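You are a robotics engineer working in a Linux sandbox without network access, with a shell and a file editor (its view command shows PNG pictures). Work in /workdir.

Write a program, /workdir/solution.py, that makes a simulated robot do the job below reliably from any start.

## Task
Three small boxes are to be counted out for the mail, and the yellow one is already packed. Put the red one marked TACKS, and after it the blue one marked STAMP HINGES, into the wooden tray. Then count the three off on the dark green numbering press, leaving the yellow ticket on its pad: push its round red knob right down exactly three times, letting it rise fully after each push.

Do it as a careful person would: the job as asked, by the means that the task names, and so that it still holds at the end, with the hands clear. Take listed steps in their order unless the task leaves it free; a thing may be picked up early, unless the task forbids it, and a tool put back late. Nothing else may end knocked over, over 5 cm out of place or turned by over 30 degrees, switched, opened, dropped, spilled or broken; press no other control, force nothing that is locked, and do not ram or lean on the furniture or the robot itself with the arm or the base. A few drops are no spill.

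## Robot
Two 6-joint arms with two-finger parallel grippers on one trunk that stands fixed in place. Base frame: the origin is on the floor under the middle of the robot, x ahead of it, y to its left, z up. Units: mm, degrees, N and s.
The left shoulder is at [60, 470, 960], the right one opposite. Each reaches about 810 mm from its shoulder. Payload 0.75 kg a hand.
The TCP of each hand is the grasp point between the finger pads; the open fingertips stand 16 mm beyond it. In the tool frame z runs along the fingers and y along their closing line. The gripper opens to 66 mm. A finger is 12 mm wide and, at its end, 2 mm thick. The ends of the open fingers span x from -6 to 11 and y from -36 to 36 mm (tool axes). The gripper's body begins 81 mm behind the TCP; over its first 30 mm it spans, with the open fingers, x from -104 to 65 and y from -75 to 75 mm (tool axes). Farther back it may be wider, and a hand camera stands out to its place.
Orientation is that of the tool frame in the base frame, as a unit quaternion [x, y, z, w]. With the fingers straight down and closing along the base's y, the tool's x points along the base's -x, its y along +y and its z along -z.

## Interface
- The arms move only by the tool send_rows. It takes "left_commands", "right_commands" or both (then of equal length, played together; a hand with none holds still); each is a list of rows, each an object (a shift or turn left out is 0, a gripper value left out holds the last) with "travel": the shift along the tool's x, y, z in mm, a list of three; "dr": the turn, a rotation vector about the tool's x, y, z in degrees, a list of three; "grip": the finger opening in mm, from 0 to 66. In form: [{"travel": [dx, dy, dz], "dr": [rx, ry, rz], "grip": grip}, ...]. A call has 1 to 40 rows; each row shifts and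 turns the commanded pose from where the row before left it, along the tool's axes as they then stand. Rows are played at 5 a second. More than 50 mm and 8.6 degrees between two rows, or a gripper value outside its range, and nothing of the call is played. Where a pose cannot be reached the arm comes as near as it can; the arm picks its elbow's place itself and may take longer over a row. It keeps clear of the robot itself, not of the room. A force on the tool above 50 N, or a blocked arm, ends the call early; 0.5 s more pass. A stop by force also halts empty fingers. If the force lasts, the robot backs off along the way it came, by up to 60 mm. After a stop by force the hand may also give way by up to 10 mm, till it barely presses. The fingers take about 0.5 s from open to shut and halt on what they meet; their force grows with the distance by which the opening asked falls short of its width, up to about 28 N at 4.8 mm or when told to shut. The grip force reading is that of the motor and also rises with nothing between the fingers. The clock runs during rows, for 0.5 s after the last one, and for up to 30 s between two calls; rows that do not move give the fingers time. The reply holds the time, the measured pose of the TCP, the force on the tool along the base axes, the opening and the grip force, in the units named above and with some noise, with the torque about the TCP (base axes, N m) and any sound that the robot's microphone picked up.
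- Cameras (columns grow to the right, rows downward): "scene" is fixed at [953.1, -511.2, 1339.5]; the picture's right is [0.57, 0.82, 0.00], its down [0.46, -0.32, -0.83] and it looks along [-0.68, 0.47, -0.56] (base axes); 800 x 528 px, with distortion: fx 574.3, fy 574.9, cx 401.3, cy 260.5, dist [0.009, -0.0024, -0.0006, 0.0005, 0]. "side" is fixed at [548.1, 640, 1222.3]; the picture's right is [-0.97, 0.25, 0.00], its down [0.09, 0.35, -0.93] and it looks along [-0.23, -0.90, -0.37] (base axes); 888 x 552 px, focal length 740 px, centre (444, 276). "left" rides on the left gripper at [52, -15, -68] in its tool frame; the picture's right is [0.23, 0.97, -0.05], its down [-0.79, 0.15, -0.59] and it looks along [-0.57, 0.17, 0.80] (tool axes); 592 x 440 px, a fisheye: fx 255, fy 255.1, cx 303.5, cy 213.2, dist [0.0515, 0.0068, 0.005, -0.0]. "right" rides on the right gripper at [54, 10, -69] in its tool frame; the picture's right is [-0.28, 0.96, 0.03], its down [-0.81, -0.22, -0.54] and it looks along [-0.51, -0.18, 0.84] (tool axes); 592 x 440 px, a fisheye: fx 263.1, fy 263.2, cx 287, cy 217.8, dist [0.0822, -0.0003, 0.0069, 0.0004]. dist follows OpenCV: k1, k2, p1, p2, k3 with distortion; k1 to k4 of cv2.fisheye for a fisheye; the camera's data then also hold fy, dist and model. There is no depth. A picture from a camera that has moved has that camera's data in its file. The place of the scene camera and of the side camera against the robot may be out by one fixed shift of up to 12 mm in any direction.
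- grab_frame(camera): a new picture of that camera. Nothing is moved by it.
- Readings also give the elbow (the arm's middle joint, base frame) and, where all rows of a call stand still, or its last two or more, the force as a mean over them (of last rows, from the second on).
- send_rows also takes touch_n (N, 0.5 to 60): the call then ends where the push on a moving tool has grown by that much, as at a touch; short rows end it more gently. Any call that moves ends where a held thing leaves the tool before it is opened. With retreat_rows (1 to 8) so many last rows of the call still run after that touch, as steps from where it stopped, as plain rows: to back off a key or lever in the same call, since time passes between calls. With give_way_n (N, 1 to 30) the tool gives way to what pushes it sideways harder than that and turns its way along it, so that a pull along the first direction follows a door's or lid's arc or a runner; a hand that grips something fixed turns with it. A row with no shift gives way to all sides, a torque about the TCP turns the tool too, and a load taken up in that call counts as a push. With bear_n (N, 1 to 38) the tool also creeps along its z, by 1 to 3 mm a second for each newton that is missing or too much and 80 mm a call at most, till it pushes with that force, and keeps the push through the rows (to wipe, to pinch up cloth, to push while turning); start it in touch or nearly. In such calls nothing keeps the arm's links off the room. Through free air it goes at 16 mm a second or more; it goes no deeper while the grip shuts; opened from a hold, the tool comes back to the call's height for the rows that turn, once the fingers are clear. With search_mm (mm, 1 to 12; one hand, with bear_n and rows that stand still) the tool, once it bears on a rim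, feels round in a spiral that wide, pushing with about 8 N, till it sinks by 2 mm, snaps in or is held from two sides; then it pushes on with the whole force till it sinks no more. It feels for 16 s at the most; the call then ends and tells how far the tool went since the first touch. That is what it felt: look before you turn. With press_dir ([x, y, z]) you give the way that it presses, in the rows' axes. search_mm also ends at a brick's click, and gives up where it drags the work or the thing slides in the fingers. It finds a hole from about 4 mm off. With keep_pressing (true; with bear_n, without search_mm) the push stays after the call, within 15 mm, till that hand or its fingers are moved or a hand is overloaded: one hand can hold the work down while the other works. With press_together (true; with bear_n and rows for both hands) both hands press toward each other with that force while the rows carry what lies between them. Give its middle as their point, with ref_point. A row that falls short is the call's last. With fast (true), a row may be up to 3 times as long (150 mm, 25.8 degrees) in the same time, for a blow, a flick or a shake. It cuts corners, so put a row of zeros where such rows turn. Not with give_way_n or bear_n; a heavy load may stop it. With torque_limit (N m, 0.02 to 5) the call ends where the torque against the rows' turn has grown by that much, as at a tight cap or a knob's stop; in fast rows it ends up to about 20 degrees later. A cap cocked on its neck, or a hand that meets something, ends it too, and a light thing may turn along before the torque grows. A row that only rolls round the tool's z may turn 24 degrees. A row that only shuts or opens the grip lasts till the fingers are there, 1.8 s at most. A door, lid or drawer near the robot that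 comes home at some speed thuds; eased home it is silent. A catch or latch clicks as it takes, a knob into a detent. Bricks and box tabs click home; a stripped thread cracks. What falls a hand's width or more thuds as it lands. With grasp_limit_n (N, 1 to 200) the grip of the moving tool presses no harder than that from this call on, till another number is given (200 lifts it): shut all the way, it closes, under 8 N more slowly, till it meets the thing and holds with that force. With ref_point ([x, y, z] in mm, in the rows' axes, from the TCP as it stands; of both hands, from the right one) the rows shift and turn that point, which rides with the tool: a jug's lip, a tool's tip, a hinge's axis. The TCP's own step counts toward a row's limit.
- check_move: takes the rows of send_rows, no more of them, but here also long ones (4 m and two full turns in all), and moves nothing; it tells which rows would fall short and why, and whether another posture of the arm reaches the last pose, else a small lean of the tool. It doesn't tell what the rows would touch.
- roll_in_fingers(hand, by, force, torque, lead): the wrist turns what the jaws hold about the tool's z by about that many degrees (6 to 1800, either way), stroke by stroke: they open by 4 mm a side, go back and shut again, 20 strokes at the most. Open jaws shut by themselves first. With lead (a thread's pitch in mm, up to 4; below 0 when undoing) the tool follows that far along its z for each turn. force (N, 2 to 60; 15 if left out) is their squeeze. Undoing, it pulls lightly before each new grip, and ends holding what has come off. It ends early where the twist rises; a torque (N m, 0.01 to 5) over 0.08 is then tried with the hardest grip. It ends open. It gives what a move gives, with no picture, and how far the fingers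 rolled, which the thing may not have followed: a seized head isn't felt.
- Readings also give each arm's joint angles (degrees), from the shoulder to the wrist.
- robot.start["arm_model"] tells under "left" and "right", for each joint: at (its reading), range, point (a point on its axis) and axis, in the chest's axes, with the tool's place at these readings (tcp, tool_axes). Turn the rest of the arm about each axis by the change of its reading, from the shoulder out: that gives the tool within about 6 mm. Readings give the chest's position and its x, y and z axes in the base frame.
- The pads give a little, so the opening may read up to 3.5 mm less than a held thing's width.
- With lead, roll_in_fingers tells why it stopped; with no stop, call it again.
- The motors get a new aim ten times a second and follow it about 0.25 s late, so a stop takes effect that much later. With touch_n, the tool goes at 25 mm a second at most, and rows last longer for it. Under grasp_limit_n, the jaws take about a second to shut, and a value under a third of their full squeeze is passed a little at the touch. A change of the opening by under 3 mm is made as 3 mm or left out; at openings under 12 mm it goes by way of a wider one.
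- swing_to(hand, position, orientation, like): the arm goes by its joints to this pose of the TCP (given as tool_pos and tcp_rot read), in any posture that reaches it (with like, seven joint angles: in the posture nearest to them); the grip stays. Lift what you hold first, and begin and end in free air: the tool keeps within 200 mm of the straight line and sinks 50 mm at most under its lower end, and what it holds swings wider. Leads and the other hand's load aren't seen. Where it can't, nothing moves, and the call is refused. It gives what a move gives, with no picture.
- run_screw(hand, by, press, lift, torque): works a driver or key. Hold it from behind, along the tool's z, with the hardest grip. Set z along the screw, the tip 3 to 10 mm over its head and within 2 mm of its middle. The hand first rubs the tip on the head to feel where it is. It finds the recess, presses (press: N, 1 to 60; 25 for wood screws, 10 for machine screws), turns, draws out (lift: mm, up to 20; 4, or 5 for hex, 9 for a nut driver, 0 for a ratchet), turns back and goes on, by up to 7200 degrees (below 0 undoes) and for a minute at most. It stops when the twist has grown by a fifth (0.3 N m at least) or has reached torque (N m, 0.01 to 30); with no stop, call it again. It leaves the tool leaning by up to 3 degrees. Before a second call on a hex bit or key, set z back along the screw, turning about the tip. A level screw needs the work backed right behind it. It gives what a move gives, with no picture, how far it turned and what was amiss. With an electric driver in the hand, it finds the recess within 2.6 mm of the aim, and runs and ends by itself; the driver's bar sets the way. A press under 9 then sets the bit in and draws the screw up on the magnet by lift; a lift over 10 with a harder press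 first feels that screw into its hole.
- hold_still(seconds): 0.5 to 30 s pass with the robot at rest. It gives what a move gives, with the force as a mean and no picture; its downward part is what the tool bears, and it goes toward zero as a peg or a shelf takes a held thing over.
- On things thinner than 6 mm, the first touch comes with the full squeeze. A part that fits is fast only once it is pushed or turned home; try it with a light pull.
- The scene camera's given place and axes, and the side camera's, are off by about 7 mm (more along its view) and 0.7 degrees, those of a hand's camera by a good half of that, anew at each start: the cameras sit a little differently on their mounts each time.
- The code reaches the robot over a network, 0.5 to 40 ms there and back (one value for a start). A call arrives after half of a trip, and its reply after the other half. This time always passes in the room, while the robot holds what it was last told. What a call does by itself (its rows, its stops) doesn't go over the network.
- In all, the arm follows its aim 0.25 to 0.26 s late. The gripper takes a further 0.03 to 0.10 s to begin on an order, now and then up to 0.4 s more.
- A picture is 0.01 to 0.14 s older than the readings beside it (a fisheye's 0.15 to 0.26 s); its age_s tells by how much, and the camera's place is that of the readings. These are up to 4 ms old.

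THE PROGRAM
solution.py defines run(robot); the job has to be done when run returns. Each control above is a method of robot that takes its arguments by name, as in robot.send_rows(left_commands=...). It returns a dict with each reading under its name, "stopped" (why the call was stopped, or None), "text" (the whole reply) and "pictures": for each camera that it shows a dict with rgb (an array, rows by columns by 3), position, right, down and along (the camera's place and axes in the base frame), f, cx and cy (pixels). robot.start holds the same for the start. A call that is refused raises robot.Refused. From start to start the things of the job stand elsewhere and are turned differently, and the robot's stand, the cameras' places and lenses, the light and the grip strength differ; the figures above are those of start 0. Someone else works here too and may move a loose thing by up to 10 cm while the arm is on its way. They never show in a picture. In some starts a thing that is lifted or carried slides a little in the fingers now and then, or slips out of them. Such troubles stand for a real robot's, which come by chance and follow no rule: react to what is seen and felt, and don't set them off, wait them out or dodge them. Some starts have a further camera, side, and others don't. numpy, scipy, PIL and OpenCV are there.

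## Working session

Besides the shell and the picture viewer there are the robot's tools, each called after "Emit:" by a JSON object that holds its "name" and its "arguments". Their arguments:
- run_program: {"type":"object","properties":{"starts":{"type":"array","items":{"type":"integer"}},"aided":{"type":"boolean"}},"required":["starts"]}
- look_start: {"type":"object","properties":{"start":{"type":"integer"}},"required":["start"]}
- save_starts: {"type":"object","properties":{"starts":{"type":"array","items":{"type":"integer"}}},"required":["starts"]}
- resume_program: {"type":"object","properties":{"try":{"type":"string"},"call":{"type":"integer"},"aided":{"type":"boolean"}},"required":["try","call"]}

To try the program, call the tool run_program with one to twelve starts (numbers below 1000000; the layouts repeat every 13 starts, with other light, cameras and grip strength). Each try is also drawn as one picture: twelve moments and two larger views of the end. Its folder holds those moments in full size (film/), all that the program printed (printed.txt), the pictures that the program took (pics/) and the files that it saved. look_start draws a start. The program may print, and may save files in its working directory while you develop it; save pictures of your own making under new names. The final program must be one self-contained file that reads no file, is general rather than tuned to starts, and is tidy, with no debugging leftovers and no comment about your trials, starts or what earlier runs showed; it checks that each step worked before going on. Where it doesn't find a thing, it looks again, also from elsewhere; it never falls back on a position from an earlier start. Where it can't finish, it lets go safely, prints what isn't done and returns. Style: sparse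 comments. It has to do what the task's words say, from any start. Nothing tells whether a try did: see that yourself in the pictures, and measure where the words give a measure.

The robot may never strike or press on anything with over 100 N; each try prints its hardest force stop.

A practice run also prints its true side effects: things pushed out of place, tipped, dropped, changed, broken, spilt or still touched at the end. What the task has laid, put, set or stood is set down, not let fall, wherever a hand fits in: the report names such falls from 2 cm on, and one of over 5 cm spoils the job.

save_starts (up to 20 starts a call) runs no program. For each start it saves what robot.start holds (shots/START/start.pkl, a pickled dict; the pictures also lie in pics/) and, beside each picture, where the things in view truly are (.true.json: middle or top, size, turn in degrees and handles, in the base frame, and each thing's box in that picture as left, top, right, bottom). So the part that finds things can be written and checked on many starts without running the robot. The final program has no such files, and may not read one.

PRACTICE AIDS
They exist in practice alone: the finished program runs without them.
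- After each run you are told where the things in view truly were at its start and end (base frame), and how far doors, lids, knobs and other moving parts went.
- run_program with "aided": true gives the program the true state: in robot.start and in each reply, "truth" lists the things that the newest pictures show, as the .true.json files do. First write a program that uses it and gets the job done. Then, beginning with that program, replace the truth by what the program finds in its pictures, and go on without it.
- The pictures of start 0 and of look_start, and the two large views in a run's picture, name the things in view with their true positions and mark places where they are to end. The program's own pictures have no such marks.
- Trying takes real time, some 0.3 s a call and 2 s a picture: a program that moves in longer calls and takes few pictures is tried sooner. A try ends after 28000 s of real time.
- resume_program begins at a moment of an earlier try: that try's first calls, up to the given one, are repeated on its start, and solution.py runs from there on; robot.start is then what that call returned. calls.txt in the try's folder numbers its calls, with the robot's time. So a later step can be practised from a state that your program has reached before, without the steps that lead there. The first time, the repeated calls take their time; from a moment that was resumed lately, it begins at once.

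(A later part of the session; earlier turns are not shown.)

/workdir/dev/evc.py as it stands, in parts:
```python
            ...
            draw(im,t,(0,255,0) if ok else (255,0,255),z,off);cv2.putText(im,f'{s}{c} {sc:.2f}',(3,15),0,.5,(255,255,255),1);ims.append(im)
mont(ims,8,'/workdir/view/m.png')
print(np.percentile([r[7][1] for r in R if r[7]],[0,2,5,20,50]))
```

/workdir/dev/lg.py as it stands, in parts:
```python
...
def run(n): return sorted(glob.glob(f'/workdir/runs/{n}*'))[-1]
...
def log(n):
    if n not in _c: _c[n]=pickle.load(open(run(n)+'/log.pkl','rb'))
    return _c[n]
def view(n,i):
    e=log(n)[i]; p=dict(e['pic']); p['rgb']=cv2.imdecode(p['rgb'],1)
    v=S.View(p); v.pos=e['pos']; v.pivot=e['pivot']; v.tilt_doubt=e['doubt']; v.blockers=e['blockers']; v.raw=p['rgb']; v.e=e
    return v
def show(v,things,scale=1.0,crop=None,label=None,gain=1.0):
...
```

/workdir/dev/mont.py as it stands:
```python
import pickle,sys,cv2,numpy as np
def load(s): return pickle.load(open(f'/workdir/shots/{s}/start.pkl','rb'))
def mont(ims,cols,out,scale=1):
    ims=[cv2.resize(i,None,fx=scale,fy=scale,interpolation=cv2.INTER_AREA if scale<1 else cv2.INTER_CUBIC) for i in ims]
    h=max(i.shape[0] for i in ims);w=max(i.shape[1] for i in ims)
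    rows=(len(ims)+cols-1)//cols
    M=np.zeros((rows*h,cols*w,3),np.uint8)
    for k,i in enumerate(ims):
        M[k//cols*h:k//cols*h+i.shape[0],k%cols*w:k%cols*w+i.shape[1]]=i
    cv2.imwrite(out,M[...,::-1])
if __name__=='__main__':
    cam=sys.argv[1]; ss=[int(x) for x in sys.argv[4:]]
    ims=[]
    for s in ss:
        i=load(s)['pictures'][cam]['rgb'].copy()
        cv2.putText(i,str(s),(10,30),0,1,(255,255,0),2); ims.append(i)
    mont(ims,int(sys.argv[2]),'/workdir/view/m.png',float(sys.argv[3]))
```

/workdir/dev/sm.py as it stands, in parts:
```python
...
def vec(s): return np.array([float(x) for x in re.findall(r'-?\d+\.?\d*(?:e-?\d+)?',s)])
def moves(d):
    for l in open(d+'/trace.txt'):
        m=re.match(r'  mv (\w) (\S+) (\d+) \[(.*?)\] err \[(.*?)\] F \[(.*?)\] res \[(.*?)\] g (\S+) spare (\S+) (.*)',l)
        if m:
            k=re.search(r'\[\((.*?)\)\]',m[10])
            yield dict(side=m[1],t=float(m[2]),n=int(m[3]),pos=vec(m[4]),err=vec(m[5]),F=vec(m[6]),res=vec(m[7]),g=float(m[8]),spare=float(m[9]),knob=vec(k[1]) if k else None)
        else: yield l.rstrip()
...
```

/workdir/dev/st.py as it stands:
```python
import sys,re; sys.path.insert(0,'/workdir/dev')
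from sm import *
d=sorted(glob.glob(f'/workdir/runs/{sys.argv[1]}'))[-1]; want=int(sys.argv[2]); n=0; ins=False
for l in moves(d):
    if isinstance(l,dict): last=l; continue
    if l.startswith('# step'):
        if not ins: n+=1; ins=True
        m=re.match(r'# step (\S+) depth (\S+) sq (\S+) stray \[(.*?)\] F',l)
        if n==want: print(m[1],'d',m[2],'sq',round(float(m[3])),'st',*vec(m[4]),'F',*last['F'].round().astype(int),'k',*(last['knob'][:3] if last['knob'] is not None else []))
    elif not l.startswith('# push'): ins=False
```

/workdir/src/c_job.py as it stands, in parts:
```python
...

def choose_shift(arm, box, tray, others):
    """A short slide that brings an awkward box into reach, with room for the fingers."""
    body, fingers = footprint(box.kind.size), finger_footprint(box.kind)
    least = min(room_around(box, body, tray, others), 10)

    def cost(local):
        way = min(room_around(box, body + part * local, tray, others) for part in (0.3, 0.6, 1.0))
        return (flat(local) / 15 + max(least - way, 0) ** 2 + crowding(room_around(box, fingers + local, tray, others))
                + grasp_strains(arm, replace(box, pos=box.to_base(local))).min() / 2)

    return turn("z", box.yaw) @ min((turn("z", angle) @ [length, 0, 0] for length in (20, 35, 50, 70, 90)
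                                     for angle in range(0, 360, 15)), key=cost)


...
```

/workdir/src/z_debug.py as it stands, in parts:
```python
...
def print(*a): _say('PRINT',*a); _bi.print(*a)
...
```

Emit:
{"name": "run_program", "arguments": {"starts": [0,5,7,8,9,10,11,12], "aided": true}}

```text
start 0: the program ran to its end; ended at 197 s after 222 calls; force stops 0; side effects: none; picture: runs/009_start0/film.png
truly, at the start (base frame, mm): supply box middle [392.0, -358.0, 744.0], turned -36.0 degrees; outgoing mail tray top [468.0, -169.0, 730.0], turned 173.0 degrees; supply box middle [540.0, -369.0, 744.0], turned 80.0 degrees; numbering press knob middle [505.0, 105.0, 801.0], turned to -0.0 degrees (shut 0.0, open 18.0); lot ticket middle [476.0, 102.0, 739.0], turned -174.0 degrees; numbering press middle [509.0, 105.0, 769.0], turned -84.0 degrees; supply box middle [525.0, -80.0, 748.0], turned 173.0 degrees; outgoing mail tray middle [468.0, -169.0, 744.0], turned 173.0 degrees
truly, at the end (base frame, mm): supply box middle [495.0, -217.0, 748.0], turned -7.0 degrees; outgoing mail tray top [468.0, -169.0, 730.0], turned 173.0 degrees; supply box middle [442.0, -122.0, 748.0], turned 98.0 degrees; numbering press knob middle [513.0, 92.0, 801.0], turned to -0.0 degrees (shut 0.0, open 18.0); outgoing mail tray middle [468.0, -169.0, 744.0], turned 173.0 degrees; bookplate card middle [595.0, 392.0, 727.0], turned -114.0 degrees
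truly, parts that move: numbering press knob turns from 0 (shut) to 18 (open) degrees: -0 at the start, -0 to 16.8 on the way, -0 at the end; desk right top drawer slides from 0 (shut) to 360 (open) mm: 0 at the start, 0 to 0 on the way, 0 at the end; desk right second drawer slides from 0 (shut) to 360 (open) mm: 47.5 at the start, 47.5 to 47.5 on the way, 47.5 at the end; postal scale tare key slides from 0 (shut) to 3 (open) mm: -0 at the start, -0 to -0 on the way, -0 at the end
Done: both boxes packed and the knob pushed three times.

start 5: the program ran to its end; ended at 259 s after 277 calls; force stops 0; side effects: supply box tipped; picture: runs/009_start5/film.png
truly, at the start (base frame, mm): supply box middle [639.0, -257.0, 739.0], turned -81.0 degrees; outgoing mail tray top [460.0, -96.0, 726.0], turned 179.0 degrees; supply box middle [499.0, -349.0, 739.0], turned -72.0 degrees; numbering press knob middle [466.0, 178.0, 797.0], turned to -0.0 degrees (shut 0.0, open 18.0); supply box middle [507.0, -2.0, 743.0], turned 179.0 degrees; lot ticket middle [439.0, 166.0, 735.0], turned -156.0 degrees; outgoing mail tray middle [460.0, -96.0, 739.0], turned 179.0 degrees; numbering press middle [470.0, 179.0, 765.0], turned -66.0 degrees; receipt card middle [629.0, 80.0, 723.0], turned -88.0 degrees; ink pad middle [666.0, -110.0, 729.0], turned -76.0 degrees
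truly, at the end (base frame, mm): supply box middle [487.0, -153.0, 751.0], turned 178.0 degrees; outgoing mail tray top [461.0, -96.0, 726.0], turned 179.0 degrees; supply box middle [438.0, -71.0, 743.0], turned -2.0 degrees; numbering press knob middle [466.0, 177.0, 797.0], turned to -0.0 degrees (shut 0.0, open 18.0); lot ticket middle [439.0, 166.0, 735.0], turned -156.0 degrees; bookplate card middle [558.0, 440.0, 723.0], turned -67.0 degrees; numbering press middle [470.0, 179.0, 765.0], turned -66.0 degrees
truly, parts that move: numbering press knob turns from 0 (shut) to 18 (open) degrees: -0 at the start, -0 to 16.8 on the way, -0 at the end; desk right top drawer slides from 0 (shut) to 360 (open) mm: 0 at the start, 0 to 0 on the way, 0 at the end; postage printer print key slides from 0 (shut) to 3 (open) mm: -0 at the start, -0 to -0 on the way, -0 at the end; postal scale tare key slides from 0 (shut) to 3 (open) mm: -0 at the start, -0 to -0 on the way, -0 at the end; desk right second drawer slides from 0 (shut) to 360 (open) mm: 37.4 at the start, 37.4 to 37.4 on the way, 37.4 at the end
red box: it is no longer under the hand
red box: it is not where it was seen
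Done: both boxes packed and the knob pushed three times.

start 7: the program ran to its end; ended at 185 s after 214 calls; force stops 0; side effects: none; picture: runs/009_start7/film.png
truly, at the start (base frame, mm): supply box middle [336.0, -98.0, 739.0], turned 90.0 degrees; outgoing mail tray top [467.0, 37.0, 725.0], turned -174.0 degrees; supply box middle [423.0, -226.0, 739.0], turned -73.0 degrees; numbering press knob middle [498.0, 285.0, 796.0], turned to -0.0 degrees (shut 0.0, open 18.0); supply box middle [501.0, 136.0, 743.0], turned -174.0 degrees; outgoing mail tray middle [467.0, 37.0, 739.0], turned -174.0 degrees; lot ticket middle [469.0, 279.0, 734.0], turned -168.0 degrees; numbering press middle [502.0, 285.0, 764.0], turned -78.0 degrees; receipt card middle [660.0, 157.0, 722.0], turned -109.0 degrees
truly, at the end (base frame, mm): supply box middle [487.0, -14.0, 743.0], turned 37.0 degrees; outgoing mail tray top [467.0, 37.0, 725.0], turned -174.0 degrees; supply box middle [440.0, 56.0, 743.0], turned -129.0 degrees; numbering press knob middle [498.0, 285.0, 796.0], turned to -0.0 degrees (shut 0.0, open 18.0); lot ticket middle [470.0, 279.0, 734.0], turned -168.0 degrees; numbering press middle [502.0, 285.0, 764.0], turned -78.0 degrees
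truly, parts that move: numbering press knob turns from 0 (shut) to 18 (open) degrees: -0 at the start, -0 to 16.8 on the way, -0 at the end; desk right top drawer slides from 0 (shut) to 360 (open) mm: 0 at the start, 0 to 0 on the way, 0 at the end; desk right second drawer slides from 0 (shut) to 360 (open) mm: 0 at the start, 0 to 0 on the way, 0 at the end; postal scale tare key slides from 0 (shut) to 3 (open) mm: -0 at the start, -0 to -0 on the way, -0 at the end
blue box: it is no longer under the hand
Done: both boxes packed and the knob pushed three times.

start 8: the program ran to its end; ended at 204 s after 234 calls; force stops 0; side effects: none; picture: runs/009_start8/film.png
truly, at the start (base frame, mm): supply box middle [634.0, -306.0, 750.0], turned 173.0 degrees; outgoing mail tray top [471.0, -75.0, 737.0], turned 175.0 degrees; supply box middle [441.0, -365.0, 750.0], turned 146.0 degrees; numbering press knob middle [534.0, 163.0, 808.0], turned to -0.0 degrees (shut 0.0, open 18.0); supply box middle [525.0, 15.0, 754.0], turned 175.0 degrees; outgoing mail tray middle [471.0, -75.0, 750.0], turned 175.0 degrees; lot ticket middle [504.0, 165.0, 745.0], turned 176.0 degrees; numbering press middle [537.0, 163.0, 776.0], turned -94.0 degrees; receipt card middle [661.0, 48.0, 733.0], turned -94.0 degrees; cassette case middle [583.0, 362.0, 787.0], turned -94.0 degrees
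truly, at the end (base frame, mm): supply box middle [483.0, -139.0, 754.0], turned 174.0 degrees; outgoing mail tray top [471.0, -75.0, 737.0], turned 175.0 degrees; supply box middle [452.0, -49.0, 754.0], turned -142.0 degrees; numbering press knob middle [538.0, 155.0, 808.0], turned to -0.0 degrees (shut 0.0, open 18.0); cassette case middle [583.0, 362.0, 787.0], turned -94.0 degrees; lot ticket middle [509.0, 156.0, 745.0], turned 177.0 degrees
truly, parts that move: numbering press knob turns from 0 (shut) to 18 (open) degrees: -0 at the start, -0 to 16.8 on the way, -0 at the end; desk right top drawer slides from 0 (shut) to 360 (open) mm: 0 at the start, 0 to 0 on the way, 0 at the end; postage printer print key slides from 0 (shut) to 3 (open) mm: -0 at the start, -0 to -0 on the way, -0 at the end; desk right second drawer slides from 0 (shut) to 360 (open) mm: 0 at the start, 0 to 0 on the way, 0 at the end; postal scale tare key slides from 0 (shut) to 3 (open) mm: -0 at the start, -0 to -0 on the way, -0 at the end
blue box: it is no longer under the hand
Done: both boxes packed and the knob pushed three times.

start 9: the program ran to its end; ended at 174 s after 192 calls; force stops 0; side effects: none; picture: runs/009_start9/film.png
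truly, at the start (base frame, mm): supply box middle [320.0, -290.0, 751.0], turned -28.0 degrees; outgoing mail tray top [441.0, -102.0, 738.0], turned 177.0 degrees; supply box middle [571.0, -301.0, 751.0], turned 138.0 degrees; numbering press knob middle [442.0, 149.0, 809.0], turned to -0.0 degrees (shut 0.0, open 18.0); lot ticket middle [413.0, 155.0, 747.0], turned 169.0 degrees; supply box middle [491.0, -9.0, 755.0], turned 177.0 degrees; outgoing mail tray middle [441.0, -102.0, 751.0], turned 177.0 degrees; numbering press middle [446.0, 148.0, 777.0], turned -101.0 degrees
truly, at the end (base frame, mm): supply box middle [467.0, -159.0, 755.0], turned 12.0 degrees; outgoing mail tray top [442.0, -102.0, 738.0], turned 178.0 degrees; supply box middle [427.0, -73.0, 755.0], turned -139.0 degrees; numbering press knob middle [442.0, 149.0, 809.0], turned to -0.0 degrees (shut 0.0, open 18.0); lot ticket middle [413.0, 155.0, 747.0], turned 169.0 degrees; bookplate card middle [574.0, 406.0, 735.0], turned -126.0 degrees; numbering press middle [446.0, 148.0, 777.0], turned -101.0 degrees
truly, parts that move: numbering press knob turns from 0 (shut) to 18 (open) degrees: -0 at the start, -0 to 16.8 on the way, -0 at the end; desk right top drawer slides from 0 (shut) to 360 (open) mm: 0 at the start, 0 to 0 on the way, 0 at the end; desk right second drawer slides from 0 (shut) to 360 (open) mm: 0 at the start, 0 to 0 on the way, 0 at the end; postage printer print key slides from 0 (shut) to 3 (open) mm: -0 at the start, -0 to -0 on the way, -0 at the end
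Done: both boxes packed and the knob pushed three times.

start 10: the program ran to its end; ended at 209 s after 237 calls; force stops 0; side effects: none; picture: runs/009_start10/film.png
truly, at the start (base frame, mm): supply box middle [352.0, -236.0, 753.0], turned 172.0 degrees; outgoing mail tray top [442.0, -56.0, 740.0], turned 175.0 degrees; supply box middle [567.0, -338.0, 753.0], turned 80.0 degrees; numbering press knob middle [472.0, 209.0, 811.0], turned to -0.0 degrees (shut 0.0, open 18.0); supply box middle [496.0, 35.0, 757.0], turned 175.0 degrees; outgoing mail tray middle [442.0, -56.0, 753.0], turned 175.0 degrees; lot ticket middle [455.0, 184.0, 748.0], turned -126.0 degrees; numbering press middle [474.0, 212.0, 779.0], turned -36.0 degrees; receipt card middle [632.0, 85.0, 736.0], turned -69.0 degrees; ink pad middle [649.0, -82.0, 743.0], turned -85.0 degrees; void stamp middle [701.0, 122.0, 775.0], turned -98.0 degrees
truly, at the end (base frame, mm): supply box middle [453.0, -117.0, 757.0], turned -171.0 degrees; outgoing mail tray top [442.0, -56.0, 740.0], turned 175.0 degrees; supply box middle [431.0, -36.0, 757.0], turned -5.0 degrees; numbering press knob middle [474.0, 203.0, 811.0], turned to -0.0 degrees (shut 0.0, open 18.0); bookplate card middle [540.0, 480.0, 736.0], turned -79.0 degrees; numbering press middle [476.0, 206.0, 779.0], turned -35.0 degrees; lot ticket middle [457.0, 179.0, 748.0], turned -125.0 degrees; small parcel middle [637.0, 341.0, 766.0], turned -38.0 degrees
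truly, parts that move: numbering press knob turns from 0 (shut) to 18 (open) degrees: -0 at the start, -0 to 16.8 on the way, -0 at the end; desk right top drawer slides from 0 (shut) to 360 (open) mm: 0 at the start, 0 to 0 on the way, 0 at the end; desk right second drawer slides from 0 (shut) to 360 (open) mm: 0 at the start, 0 to 0 on the way, 0 at the end; postal scale tare key slides from 0 (shut) to 3 (open) mm: -0 at the start, -0 to -0 on the way, -0 at the end
blue box: it is no longer under the hand
Done: both boxes packed and the knob pushed three times.

start 11: the program ran to its end; ended at 175 s after 197 calls; force stops 0; side effects: none; picture: runs/009_start11/film.png
truly, at the start (base frame, mm): supply box middle [296.0, -353.0, 743.0], turned 9.0 degrees; outgoing mail tray top [351.0, -70.0, 729.0], turned -173.0 degrees; supply box middle [505.0, -276.0, 743.0], turned -1.0 degrees; numbering press knob middle [359.0, 196.0, 800.0], turned to -0.0 degrees (shut 0.0, open 18.0); supply box middle [384.0, 29.0, 747.0], turned -173.0 degrees; outgoing mail tray middle [351.0, -70.0, 743.0], turned -173.0 degrees; lot ticket middle [329.0, 195.0, 738.0], turned -178.0 degrees; numbering press middle [362.0, 196.0, 768.0], turned -88.0 degrees; receipt card middle [526.0, 91.0, 726.0], turned -62.0 degrees; ink pad middle [558.0, -82.0, 732.0], turned -50.0 degrees; void stamp middle [640.0, 90.0, 764.0], turned -76.0 degrees
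truly, at the end (base frame, mm): supply box middle [379.0, -117.0, 747.0], turned 7.0 degrees; outgoing mail tray top [351.0, -70.0, 729.0], turned -173.0 degrees; supply box middle [326.0, -33.0, 747.0], turned 112.0 degrees; numbering press knob middle [359.0, 196.0, 800.0], turned to -0.0 degrees (shut 0.0, open 18.0); bookplate card middle [446.0, 496.0, 726.0], turned -61.0 degrees; lot ticket middle [330.0, 195.0, 738.0], turned -178.0 degrees; numbering press middle [363.0, 196.0, 768.0], turned -88.0 degrees; small parcel middle [558.0, 290.0, 755.0], turned -89.0 degrees
truly, parts that move: numbering press knob turns from 0 (shut) to 18 (open) degrees: -0 at the start, -0 to 16.8 on the way, -0 at the end; desk right top drawer slides from 0 (shut) to 360 (open) mm: 47.6 at the start, 47.6 to 47.6 on the way, 47.6 at the end; postage printer print key slides from 0 (shut) to 3 (open) mm: -0 at the start, -0 to -0 on the way, -0 at the end; postal scale tare key slides from 0 (shut) to 3 (open) mm: -0 at the start, -0 to -0 on the way, -0 at the end
Done: both boxes packed and the knob pushed three times.

start 12: the program ran to its end; ended at 257 s after 271 calls; force stops 0; side effects: supply box tipped; picture: runs/009_start12/film.png
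truly, at the start (base frame, mm): supply box middle [472.0, -323.0, 755.0], turned -98.0 degrees; outgoing mail tray top [495.0, -100.0, 741.0], turned -179.0 degrees; supply box middle [649.0, -304.0, 755.0], turned 68.0 degrees; numbering press knob middle [495.0, 126.0, 812.0], turned to -0.0 degrees (shut 0.0, open 18.0); lot ticket middle [466.0, 125.0, 750.0], turned -178.0 degrees; supply box middle [538.0, -4.0, 759.0], turned -179.0 degrees; outgoing mail tray middle [495.0, -100.0, 755.0], turned -179.0 degrees; numbering press middle [499.0, 126.0, 780.0], turned -88.0 degrees
truly, at the end (base frame, mm): supply box middle [520.0, -151.0, 759.0], turned -164.0 degrees; outgoing mail tray top [496.0, -101.0, 741.0], turned -179.0 degrees; supply box middle [491.0, -85.0, 766.0], turned 1.0 degrees; numbering press knob middle [495.0, 126.0, 812.0], turned to -0.0 degrees (shut 0.0, open 18.0); bookplate card middle [612.0, 399.0, 738.0], turned -83.0 degrees; lot ticket middle [466.0, 125.0, 750.0], turned -178.0 degrees
truly, parts that move: numbering press knob turns from 0 (shut) to 18 (open) degrees: -0 at the start, -0 to 16.8 on the way, -0 at the end; desk right top drawer slides from 0 (shut) to 360 (open) mm: 0 at the start, 0 to 0 on the way, 0 at the end; desk right second drawer slides from 0 (shut) to 360 (open) mm: 36.8 at the start, 36.8 to 36.8 on the way, 36.8 at the end; postage printer print key slides from 0 (shut) to 3 (open) mm: -0 at the start, -0 to -0 on the way, -0 at the end; postal scale tare key slides from 0 (shut) to 3 (open) mm: -0 at the start, -0 to -0 on the way, -0 at the end
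blue box: it is no longer under the hand
blue box: it is not where it was seen
Done: both boxes packed and the knob pushed three times.
```

```bash
cd /workdir && python3 dev/sm.py 009 | cut -c1-250; awk '/choose_shift/{p=1} p{print} /# slide/{exit}' runs/009_start5/trace.txt | sed -E 's/res \[[^]]*\]//; s/err \[[^]]*\]//' | cut -c1-110
cat > /tmp/a.py <<'E'
import sys,re; sys.path.insert(0,'dev')
from lg import *
ims=[]
for n in('009_start5','009_start12'):
    t=open(run(n)+'/trace.txt').read(); t=t[t.index('choose_shift'):]; print(t[:40])
    P=re.findall(r'pic (\d+) (\w+)',t)
    for i,c in P[:5]:
        if c in('right','scene'):
            v=view(n,int(i)); ims.append(show(v,[],.7 if c=='right' else .55,None,n+' '+i,1.3)); print(i,[(b['centre'],b['yaw'],b['tilt']) for b in v.e['truth'] if b['name']=='supply box'][:2])
mont(ims,3,'view/m.png')
E
python3 /tmp/a.py
```

```text
009_start0 res [-1. -0. -4.] [5. 3. 7.] touch ['0.3', '6.2'] cpu 14.
    3 d19.3 F40 L34 felt[ 1. -1.  2.] k((16.8),)[573. 108.] | d19.1 F40 L35 felt[2. 0. 2.] k((16.8),)[576. 104.] | d19.5 F43 L35 felt[ 1. -0.  2.] k((16.8),)[579. 100.]
009_start10 res [-0.  0. -1.] [5. 5. 8.] touch ['5.5', '8.7'] cpu 18.
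    3 d20.0 F46 L39 felt[ 0. -2. -0.] k((16.8),)[514. 258.] | d19.5 F47 L43 felt[-0. -1. -0.] k((16.8),)[514. 257.] | d19.2 F47 L41 felt[ 1.  1. -0.] k((16.8),)[512. 257.]
009_start11 res [-0.  1. -1.] [4. 4. 6.] touch ['0.6', '8.8'] cpu 15.
    3 d18.6 F46 L38 felt[-0. -1. -1.] k((16.8),)[425. 198.] | d18.5 F46 L40 felt[-1. -0. -2.] k((16.8),)[425. 198.] | d18.2 F44 L40 felt[-1. -1. -2.] k((16.8),)[425. 198.]
009_start12 res [-1.  0. -6.] [ 9.  4. 14.] touch ['0.4', '5.2', '-1.7'] cpu 33.
    3 d17.7 F21 L10 felt-- k((16.8),)[562. 129.] | d18.4 F20 L14 felt-- k((16.8),)[562. 129.] | d17.5 F21 L12 felt-- k((16.8),)[562. 129.]
009_start5 res [-1. -0. -4.] [ 6.  3. 11.] touch ['3.4', '-14.6', '0.2'] cpu 33.
    3 d19.3 F24 L17 felt-- k((16.8),)[527. 204.] | d19.6 F25 L19 felt-- k((16.8),)[527. 204.] | d19.0 F23 L18 felt-- k((16.8),)[527. 204.]
009_start7 res [0. 2. 1.] [ 4.  5. 10.] touch ['-1.3', '2.1'] cpu 16.
    3 d19.2 F31 L27 felt[1. 1. 1.] k((16.8),)[563. 298.] | d19.2 F30 L26 felt[0. 1. 1.] k((16.8),)[563. 298.] | d18.9 F30 L26 felt[1. 1. 0.] k((16.8),)[563. 298.]
009_start8 res [ 0.  2. -3.] [5. 4. 8.] touch ['0.3', '8.4'] cpu 17.
    3 d19.7 F37 L31 felt[ 0. -1.  1.] k((16.8),)[602. 156.] | d19.9 F39 L33 felt[1. 1. 2.] k((16.8),)[603. 154.] | d20.1 F41 L35 felt[ 0. -1.  1.] k((16.8),)[605. 150.]
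009_start9 res [-3. -1. -5.] [5. 3. 7.] touch ['0.0', '0.1'] cpu 14.
    3 d18.6 F23 L17 felt[-2.  0. -0.] k((16.8),)[507. 136.] | d17.0 F25 L19 felt[-3.  0. -3.] k((16.8),)[507. 136.] | d17.0 F23 L16 felt[-3.  0. -2.] k((16.8),)[507. 136.]
# choose_shift [-83.5 -33.6   0. ] 
  mv r 32.6 13 [ 693.  -239.4  839.4]  F [-23.4  -8.5   2.2]  g 66.0 spare 48  
pic 14 right
# sight_box <[ 695.3 -229.1  723. ] yaw 97.1 s 0.85 tilt [2.7 1.5] h 35 pic 14> 
  mv r 35.0 2 [ 693.  -238.9  839.4]  F [-14.9  -5.4   3.1]  g 0.0 spare 47  
  mv r 35.9 2 [ 696.6 -229.3  838.1]  F [-24.4  -9.4   1. ]  g 0.0 spare 42  
  mv r 36.8 2 [ 698.1 -227.7  818.4]  F [-1.5 -1.3  5. ]  g 0.0 spare 41  
  mv r 37.7 2 [ 697.9 -227.9  795.3]  F [1.5 0.5 4.7]  g 0.0 spare 42  
  mv r 38.7 2 [ 697.5 -227.7  784.6]  F [-1.9 -0.8  5.3]  g 0.0 spare 42  
  mv r 39.4 1 [ 696.5 -227.9  778.2]  F [-10.2  -2.9   5.7]  g 0.0 spare 42  
  mv r 40.1 1 [ 696.9 -227.7  776.8]  F [-21.1  -7.    8. ]  g 0.0 spare 42  
  mv r 40.8 1 [ 698.6 -227.1  776.7]  F [-6.7 -3.9  8.9]  g 0.0 spare 42  
  mv r 41.5 1 [ 699.6 -226.8  776.2]  F [-22.6  -8.6  11. ]  g 0.0 spare 41  
# lower_until_touch 3.4 
  mv r 42.3 1 [ 697.8 -227.2  776.5]  F [24.   7.5  3.6]  g 0.0 spare 44  
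  mv r 43.0 1 [ 694.2 -228.8  776.5]  F [23.8  9.7  5.7]  g 0.0 spare 49  
  mv r 43.7 1 [ 689.9 -230.4  776.2]  F [23.2  8.4  6.8]  g 0.0 spare 55  
  mv r 44.4 1 [ 685.3 -231.9  776.4]  F [23.3  7.6  7.4]  g 0.0 spare 61  
  mv r 45.2 1 [ 680.4 -233.8  776.2]  F [22.   8.   7.8]  g 0.0 spare 66  
  mv r 45.9 1 [ 675.7 -235.   777.2]  F [20.5  7.8  9.4]  g 0.0 spare 72  
  mv r 46.6 1 [ 670.1 -236.3  778.6]  F [18.4  7.5  9.8]  g 0.0 spare 78  
  mv r 47.3 1 [ 663.5 -237.7  779.3]  F [15.5  5.6 12.1]  g 0.0 spare 84  
  mv r 48.0 1 [ 654.7 -239.3  777.9]  F [12.6  6.4  9.7]  g 0.0 spare 91  
  mv r 48.8 1 [ 647.  -242.1  771.5]  F [10.9  7.3  7.2]  g 0.0 spare 97  
  mv r 49.5 1 [ 640.3 -243.9  768.4]  F [7.5 5.5 8.2]  g 0.0 spare 103  
  mv r 50.2 1 [ 631.6 -251.1  760.2]  F [4.9 1.6 4.6]  g 0.0 spare 109  
  mv r 51.7 5 [ 625.5 -255.6  815.9]  F [ 7.3  3.8 -8.3]  g 0.0 spare 112  
  mv r 52.5 1 [ 624.4 -256.   822.8]  F [-0.3  1.3 -8.5]  g 0.0 spare 112  
  mv r 53.8 2 [ 625.7 -255.3  825.4]  F [ 4.4  1.8 -8.1]  g 65.5 spare 112  
# slide None 
choose_shift [-83.5 -33.6   0. ] 
  mv r
14 [([692.0, -226.0, 739.0], -80.0, 0), ([499.0, -349.0, 739.0], -72.0, 0)]
15 [([653.0, -235.0, 747.0], -78.0, 90), ([499.0, -349.0, 739.0], -72.0, 0)]
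18 [([653.0, -235.0, 747.0], -78.0, 90), ([499.0, -349.0, 739.0], -72.0, 0)]
choose_shift [-89.9  -5.    0. ] 
  mv r
27 [([520.0, -150.0, 759.0], -164.0, 0), ([726.0, -311.0, 755.0], 74.0, 0)]
28 [([520.0, -150.0, 759.0], -164.0, 0), ([689.0, -304.0, 762.0], 79.0, 90)]
31 [([520.0, -150.0, 759.0], -164.0, 0), ([689.0, -304.0, 762.0], 79.0, 90)]
```

View /workdir/view/m.png

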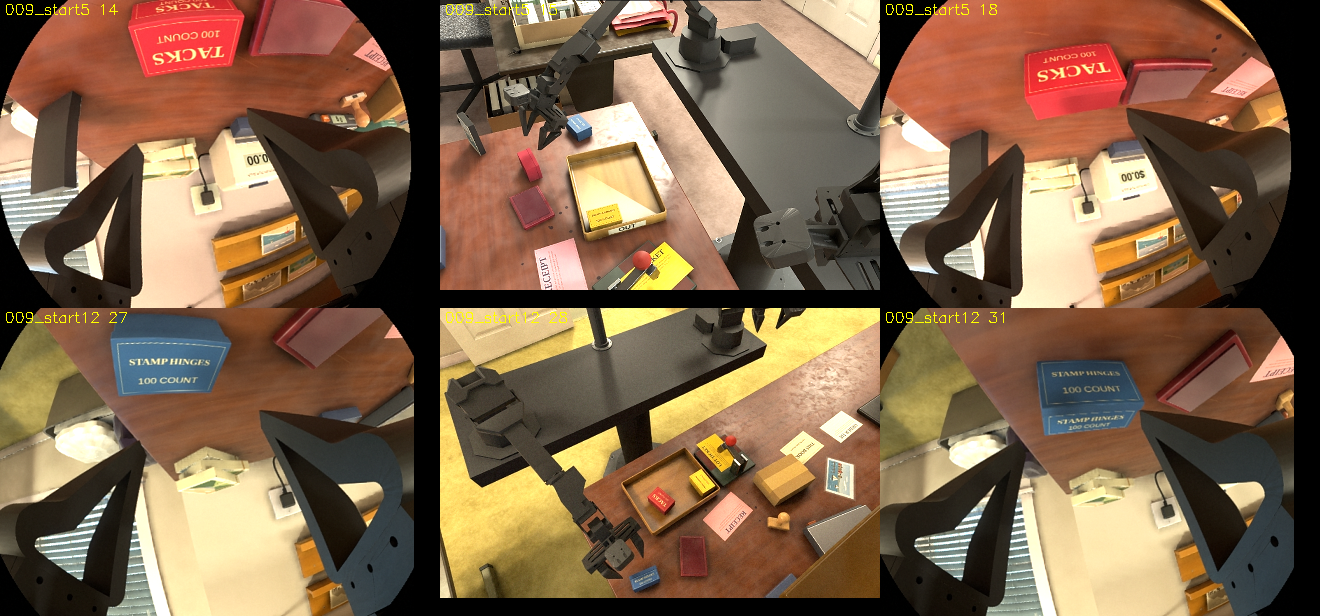

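```bash
cd /workdir && python3 dev/st.py 009_start0 2 | tail -24; cat > /tmp/a.py <<'E'
import sys,re; sys.path.insert(0,'dev')
from lg import *
from sm import vec
for d in sorted(glob.glob('runs/00[89]*')):
    n=d[5:]; t=open(d+'/trace.txt').read()
    m=re.search(r'inspect_tray None <\[(.*?)\] yaw (\S+) s (\S+) tilt \[(.*?)\] h 35 pic (\d+)',t)
    T=[x for x in log(n)[int(m[5])]['truth'] if 'mail tray' in x['name'] and 'centre' in x][0]; c=np.r_[T['centre'][:2],T['foot_top_z'][0]]
    b=re.findall(r'(?:sight_box|line_up) <\[(.*?)\]',t)
    print(n[4:],vec(m[1])-c,m[3],vec(m[4]),np.round([vec(x)[2]-c[2] for x in b[:5]]).astype(int)); _c=None
E
python3 /tmp/a.py
```

```text
-0.0 d -2.2 sq 7 st 0.5 0.2 F 16 -11 8 k -0.0 573.0 108.0
0.1 d -2.1 sq 12 st 0.6 0.2 F 14 -10 11 k -0.0 573.0 108.0
-0.0 d -0.0 sq 17 st 0.0 0.1 F 17 -10 12 k -0.0 573.0 108.0
-0.4 d -0.5 sq 22 st 0.3 0.2 F 13 -9 15 k -0.0 573.0 108.0
-0.0 d -0.5 sq 28 st 0.3 0.4 F 14 -9 17 k -0.0 573.0 108.0
-0.0 d -0.5 sq 32 st 0.4 0.4 F 12 -6 19 k -0.0 573.0 108.0
0.1 d -0.5 sq 37 st 0.9 -0.0 F 11 -5 23 k 0.0 574.0 108.0
2.5 d 2.0 sq 40 st 0.9 -0.5 F 10 -6 25 k 2.4 574.0 107.0
3.3 d 5.3 sq 42 st 1.0 -0.3 F 11 -5 25 k 5.5 574.0 107.0
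3.8 d 9.1 sq 43 st 1.6 -0.4 F 12 -5 25 k 8.6 574.0 107.0
3.3 d 12.4 sq 45 st 1.9 -0.5 F 12 -5 26 k 11.5 574.0 107.0
2.7 d 15.1 sq 47 st 2.2 -0.5 F 10 -3 27 k 13.6 574.0 107.0
3.9 d 19.0 sq 48 st 2.4 -0.8 F 11 -4 29 k 16.8 575.0 106.0
0.1 d 19.0 sq 53 st 3.0 -1.8 F 13 -5 31 k 16.8 575.0 105.0
-0.1 d 18.9 sq 58 st 3.6 -2.4 F 13 -5 35 k 16.8 575.0 105.0
0.2 d 19.1 sq 63 st 4.1 -2.7 F 15 -5 37 k 16.8 576.0 104.0
-2.9 d 16.2 sq 56 st 2.6 -2.7 F -14 14 24 k 14.7 576.0 104.0
-4.5 d 11.7 sq 50 st 1.5 -2.6 F -14 12 20 k 10.8 576.0 104.0
-5.1 d 6.6 sq 45 st 0.9 -2.8 F -12 10 18 k 6.4 576.0 104.0
-4.4 d 2.3 sq 40 st 0.5 -3.2 F -12 10 14 k 2.5 576.0 104.0
-2.7 d -0.5 sq 32 st -0.1 -2.8 F -11 7 10 k -0.0 576.0 104.0
-0.0 d -0.5 sq 22 st -1.1 -1.9 F -15 10 5 k -0.0 576.0 104.0
0.5 d 0.0 sq 12 st -0.9 -1.0 F -20 14 0 k -0.0 576.0 104.0
-7.3 d -7.3 sq 9 st -1.2 -1.4 F -20 13 -2 k -0.0 576.0 104.0
start1 [9. 3. 6.] 0.94 [0. 1.] [0 0]
start2 [ 3. 10.  1.] 0.93 [-2. -2.] [-1 -1 -1]
start3 [-1.  8. -8.] 0.95 [-1.  1.] [-1 -2]
start4 [  5. -15.  -6.] 0.97 [1. 1.] [0 0]
start5 [15. -4. -1.] 0.97 [2. 3.] [ 0  4 -2]
start6 [-6.  9.  3.] 0.84 [1. 0.] [-1 -1]
start0 [11. 13. -1.] 0.76 [1. 3.] [0 0 0]
start10 [13. -7. -8.] 0.80 [-1.  1.] [-2 -2 -5 -5]
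start11 [ 7.  5. -7.] 0.88 [-1.  2.] [-1  0  0]
start12 [ 1.  3. -4.] 0.89 [-3. -1.] [-2 -2 -2 -9 -9]
start5 [14. -5. -1.] 0.96 [2. 3.] [ 1 -2 -1 -2]
start7 [1. 1. 4.] 0.88 [1. 2.] [5 4 3]
start8 [ 3. -3. -2.] 0.84 [ 2. -0.] [ 0 -1]
start9 [11.  5. -4.] 0.94 [ 0. -1.] [-3 -2 -1]
```

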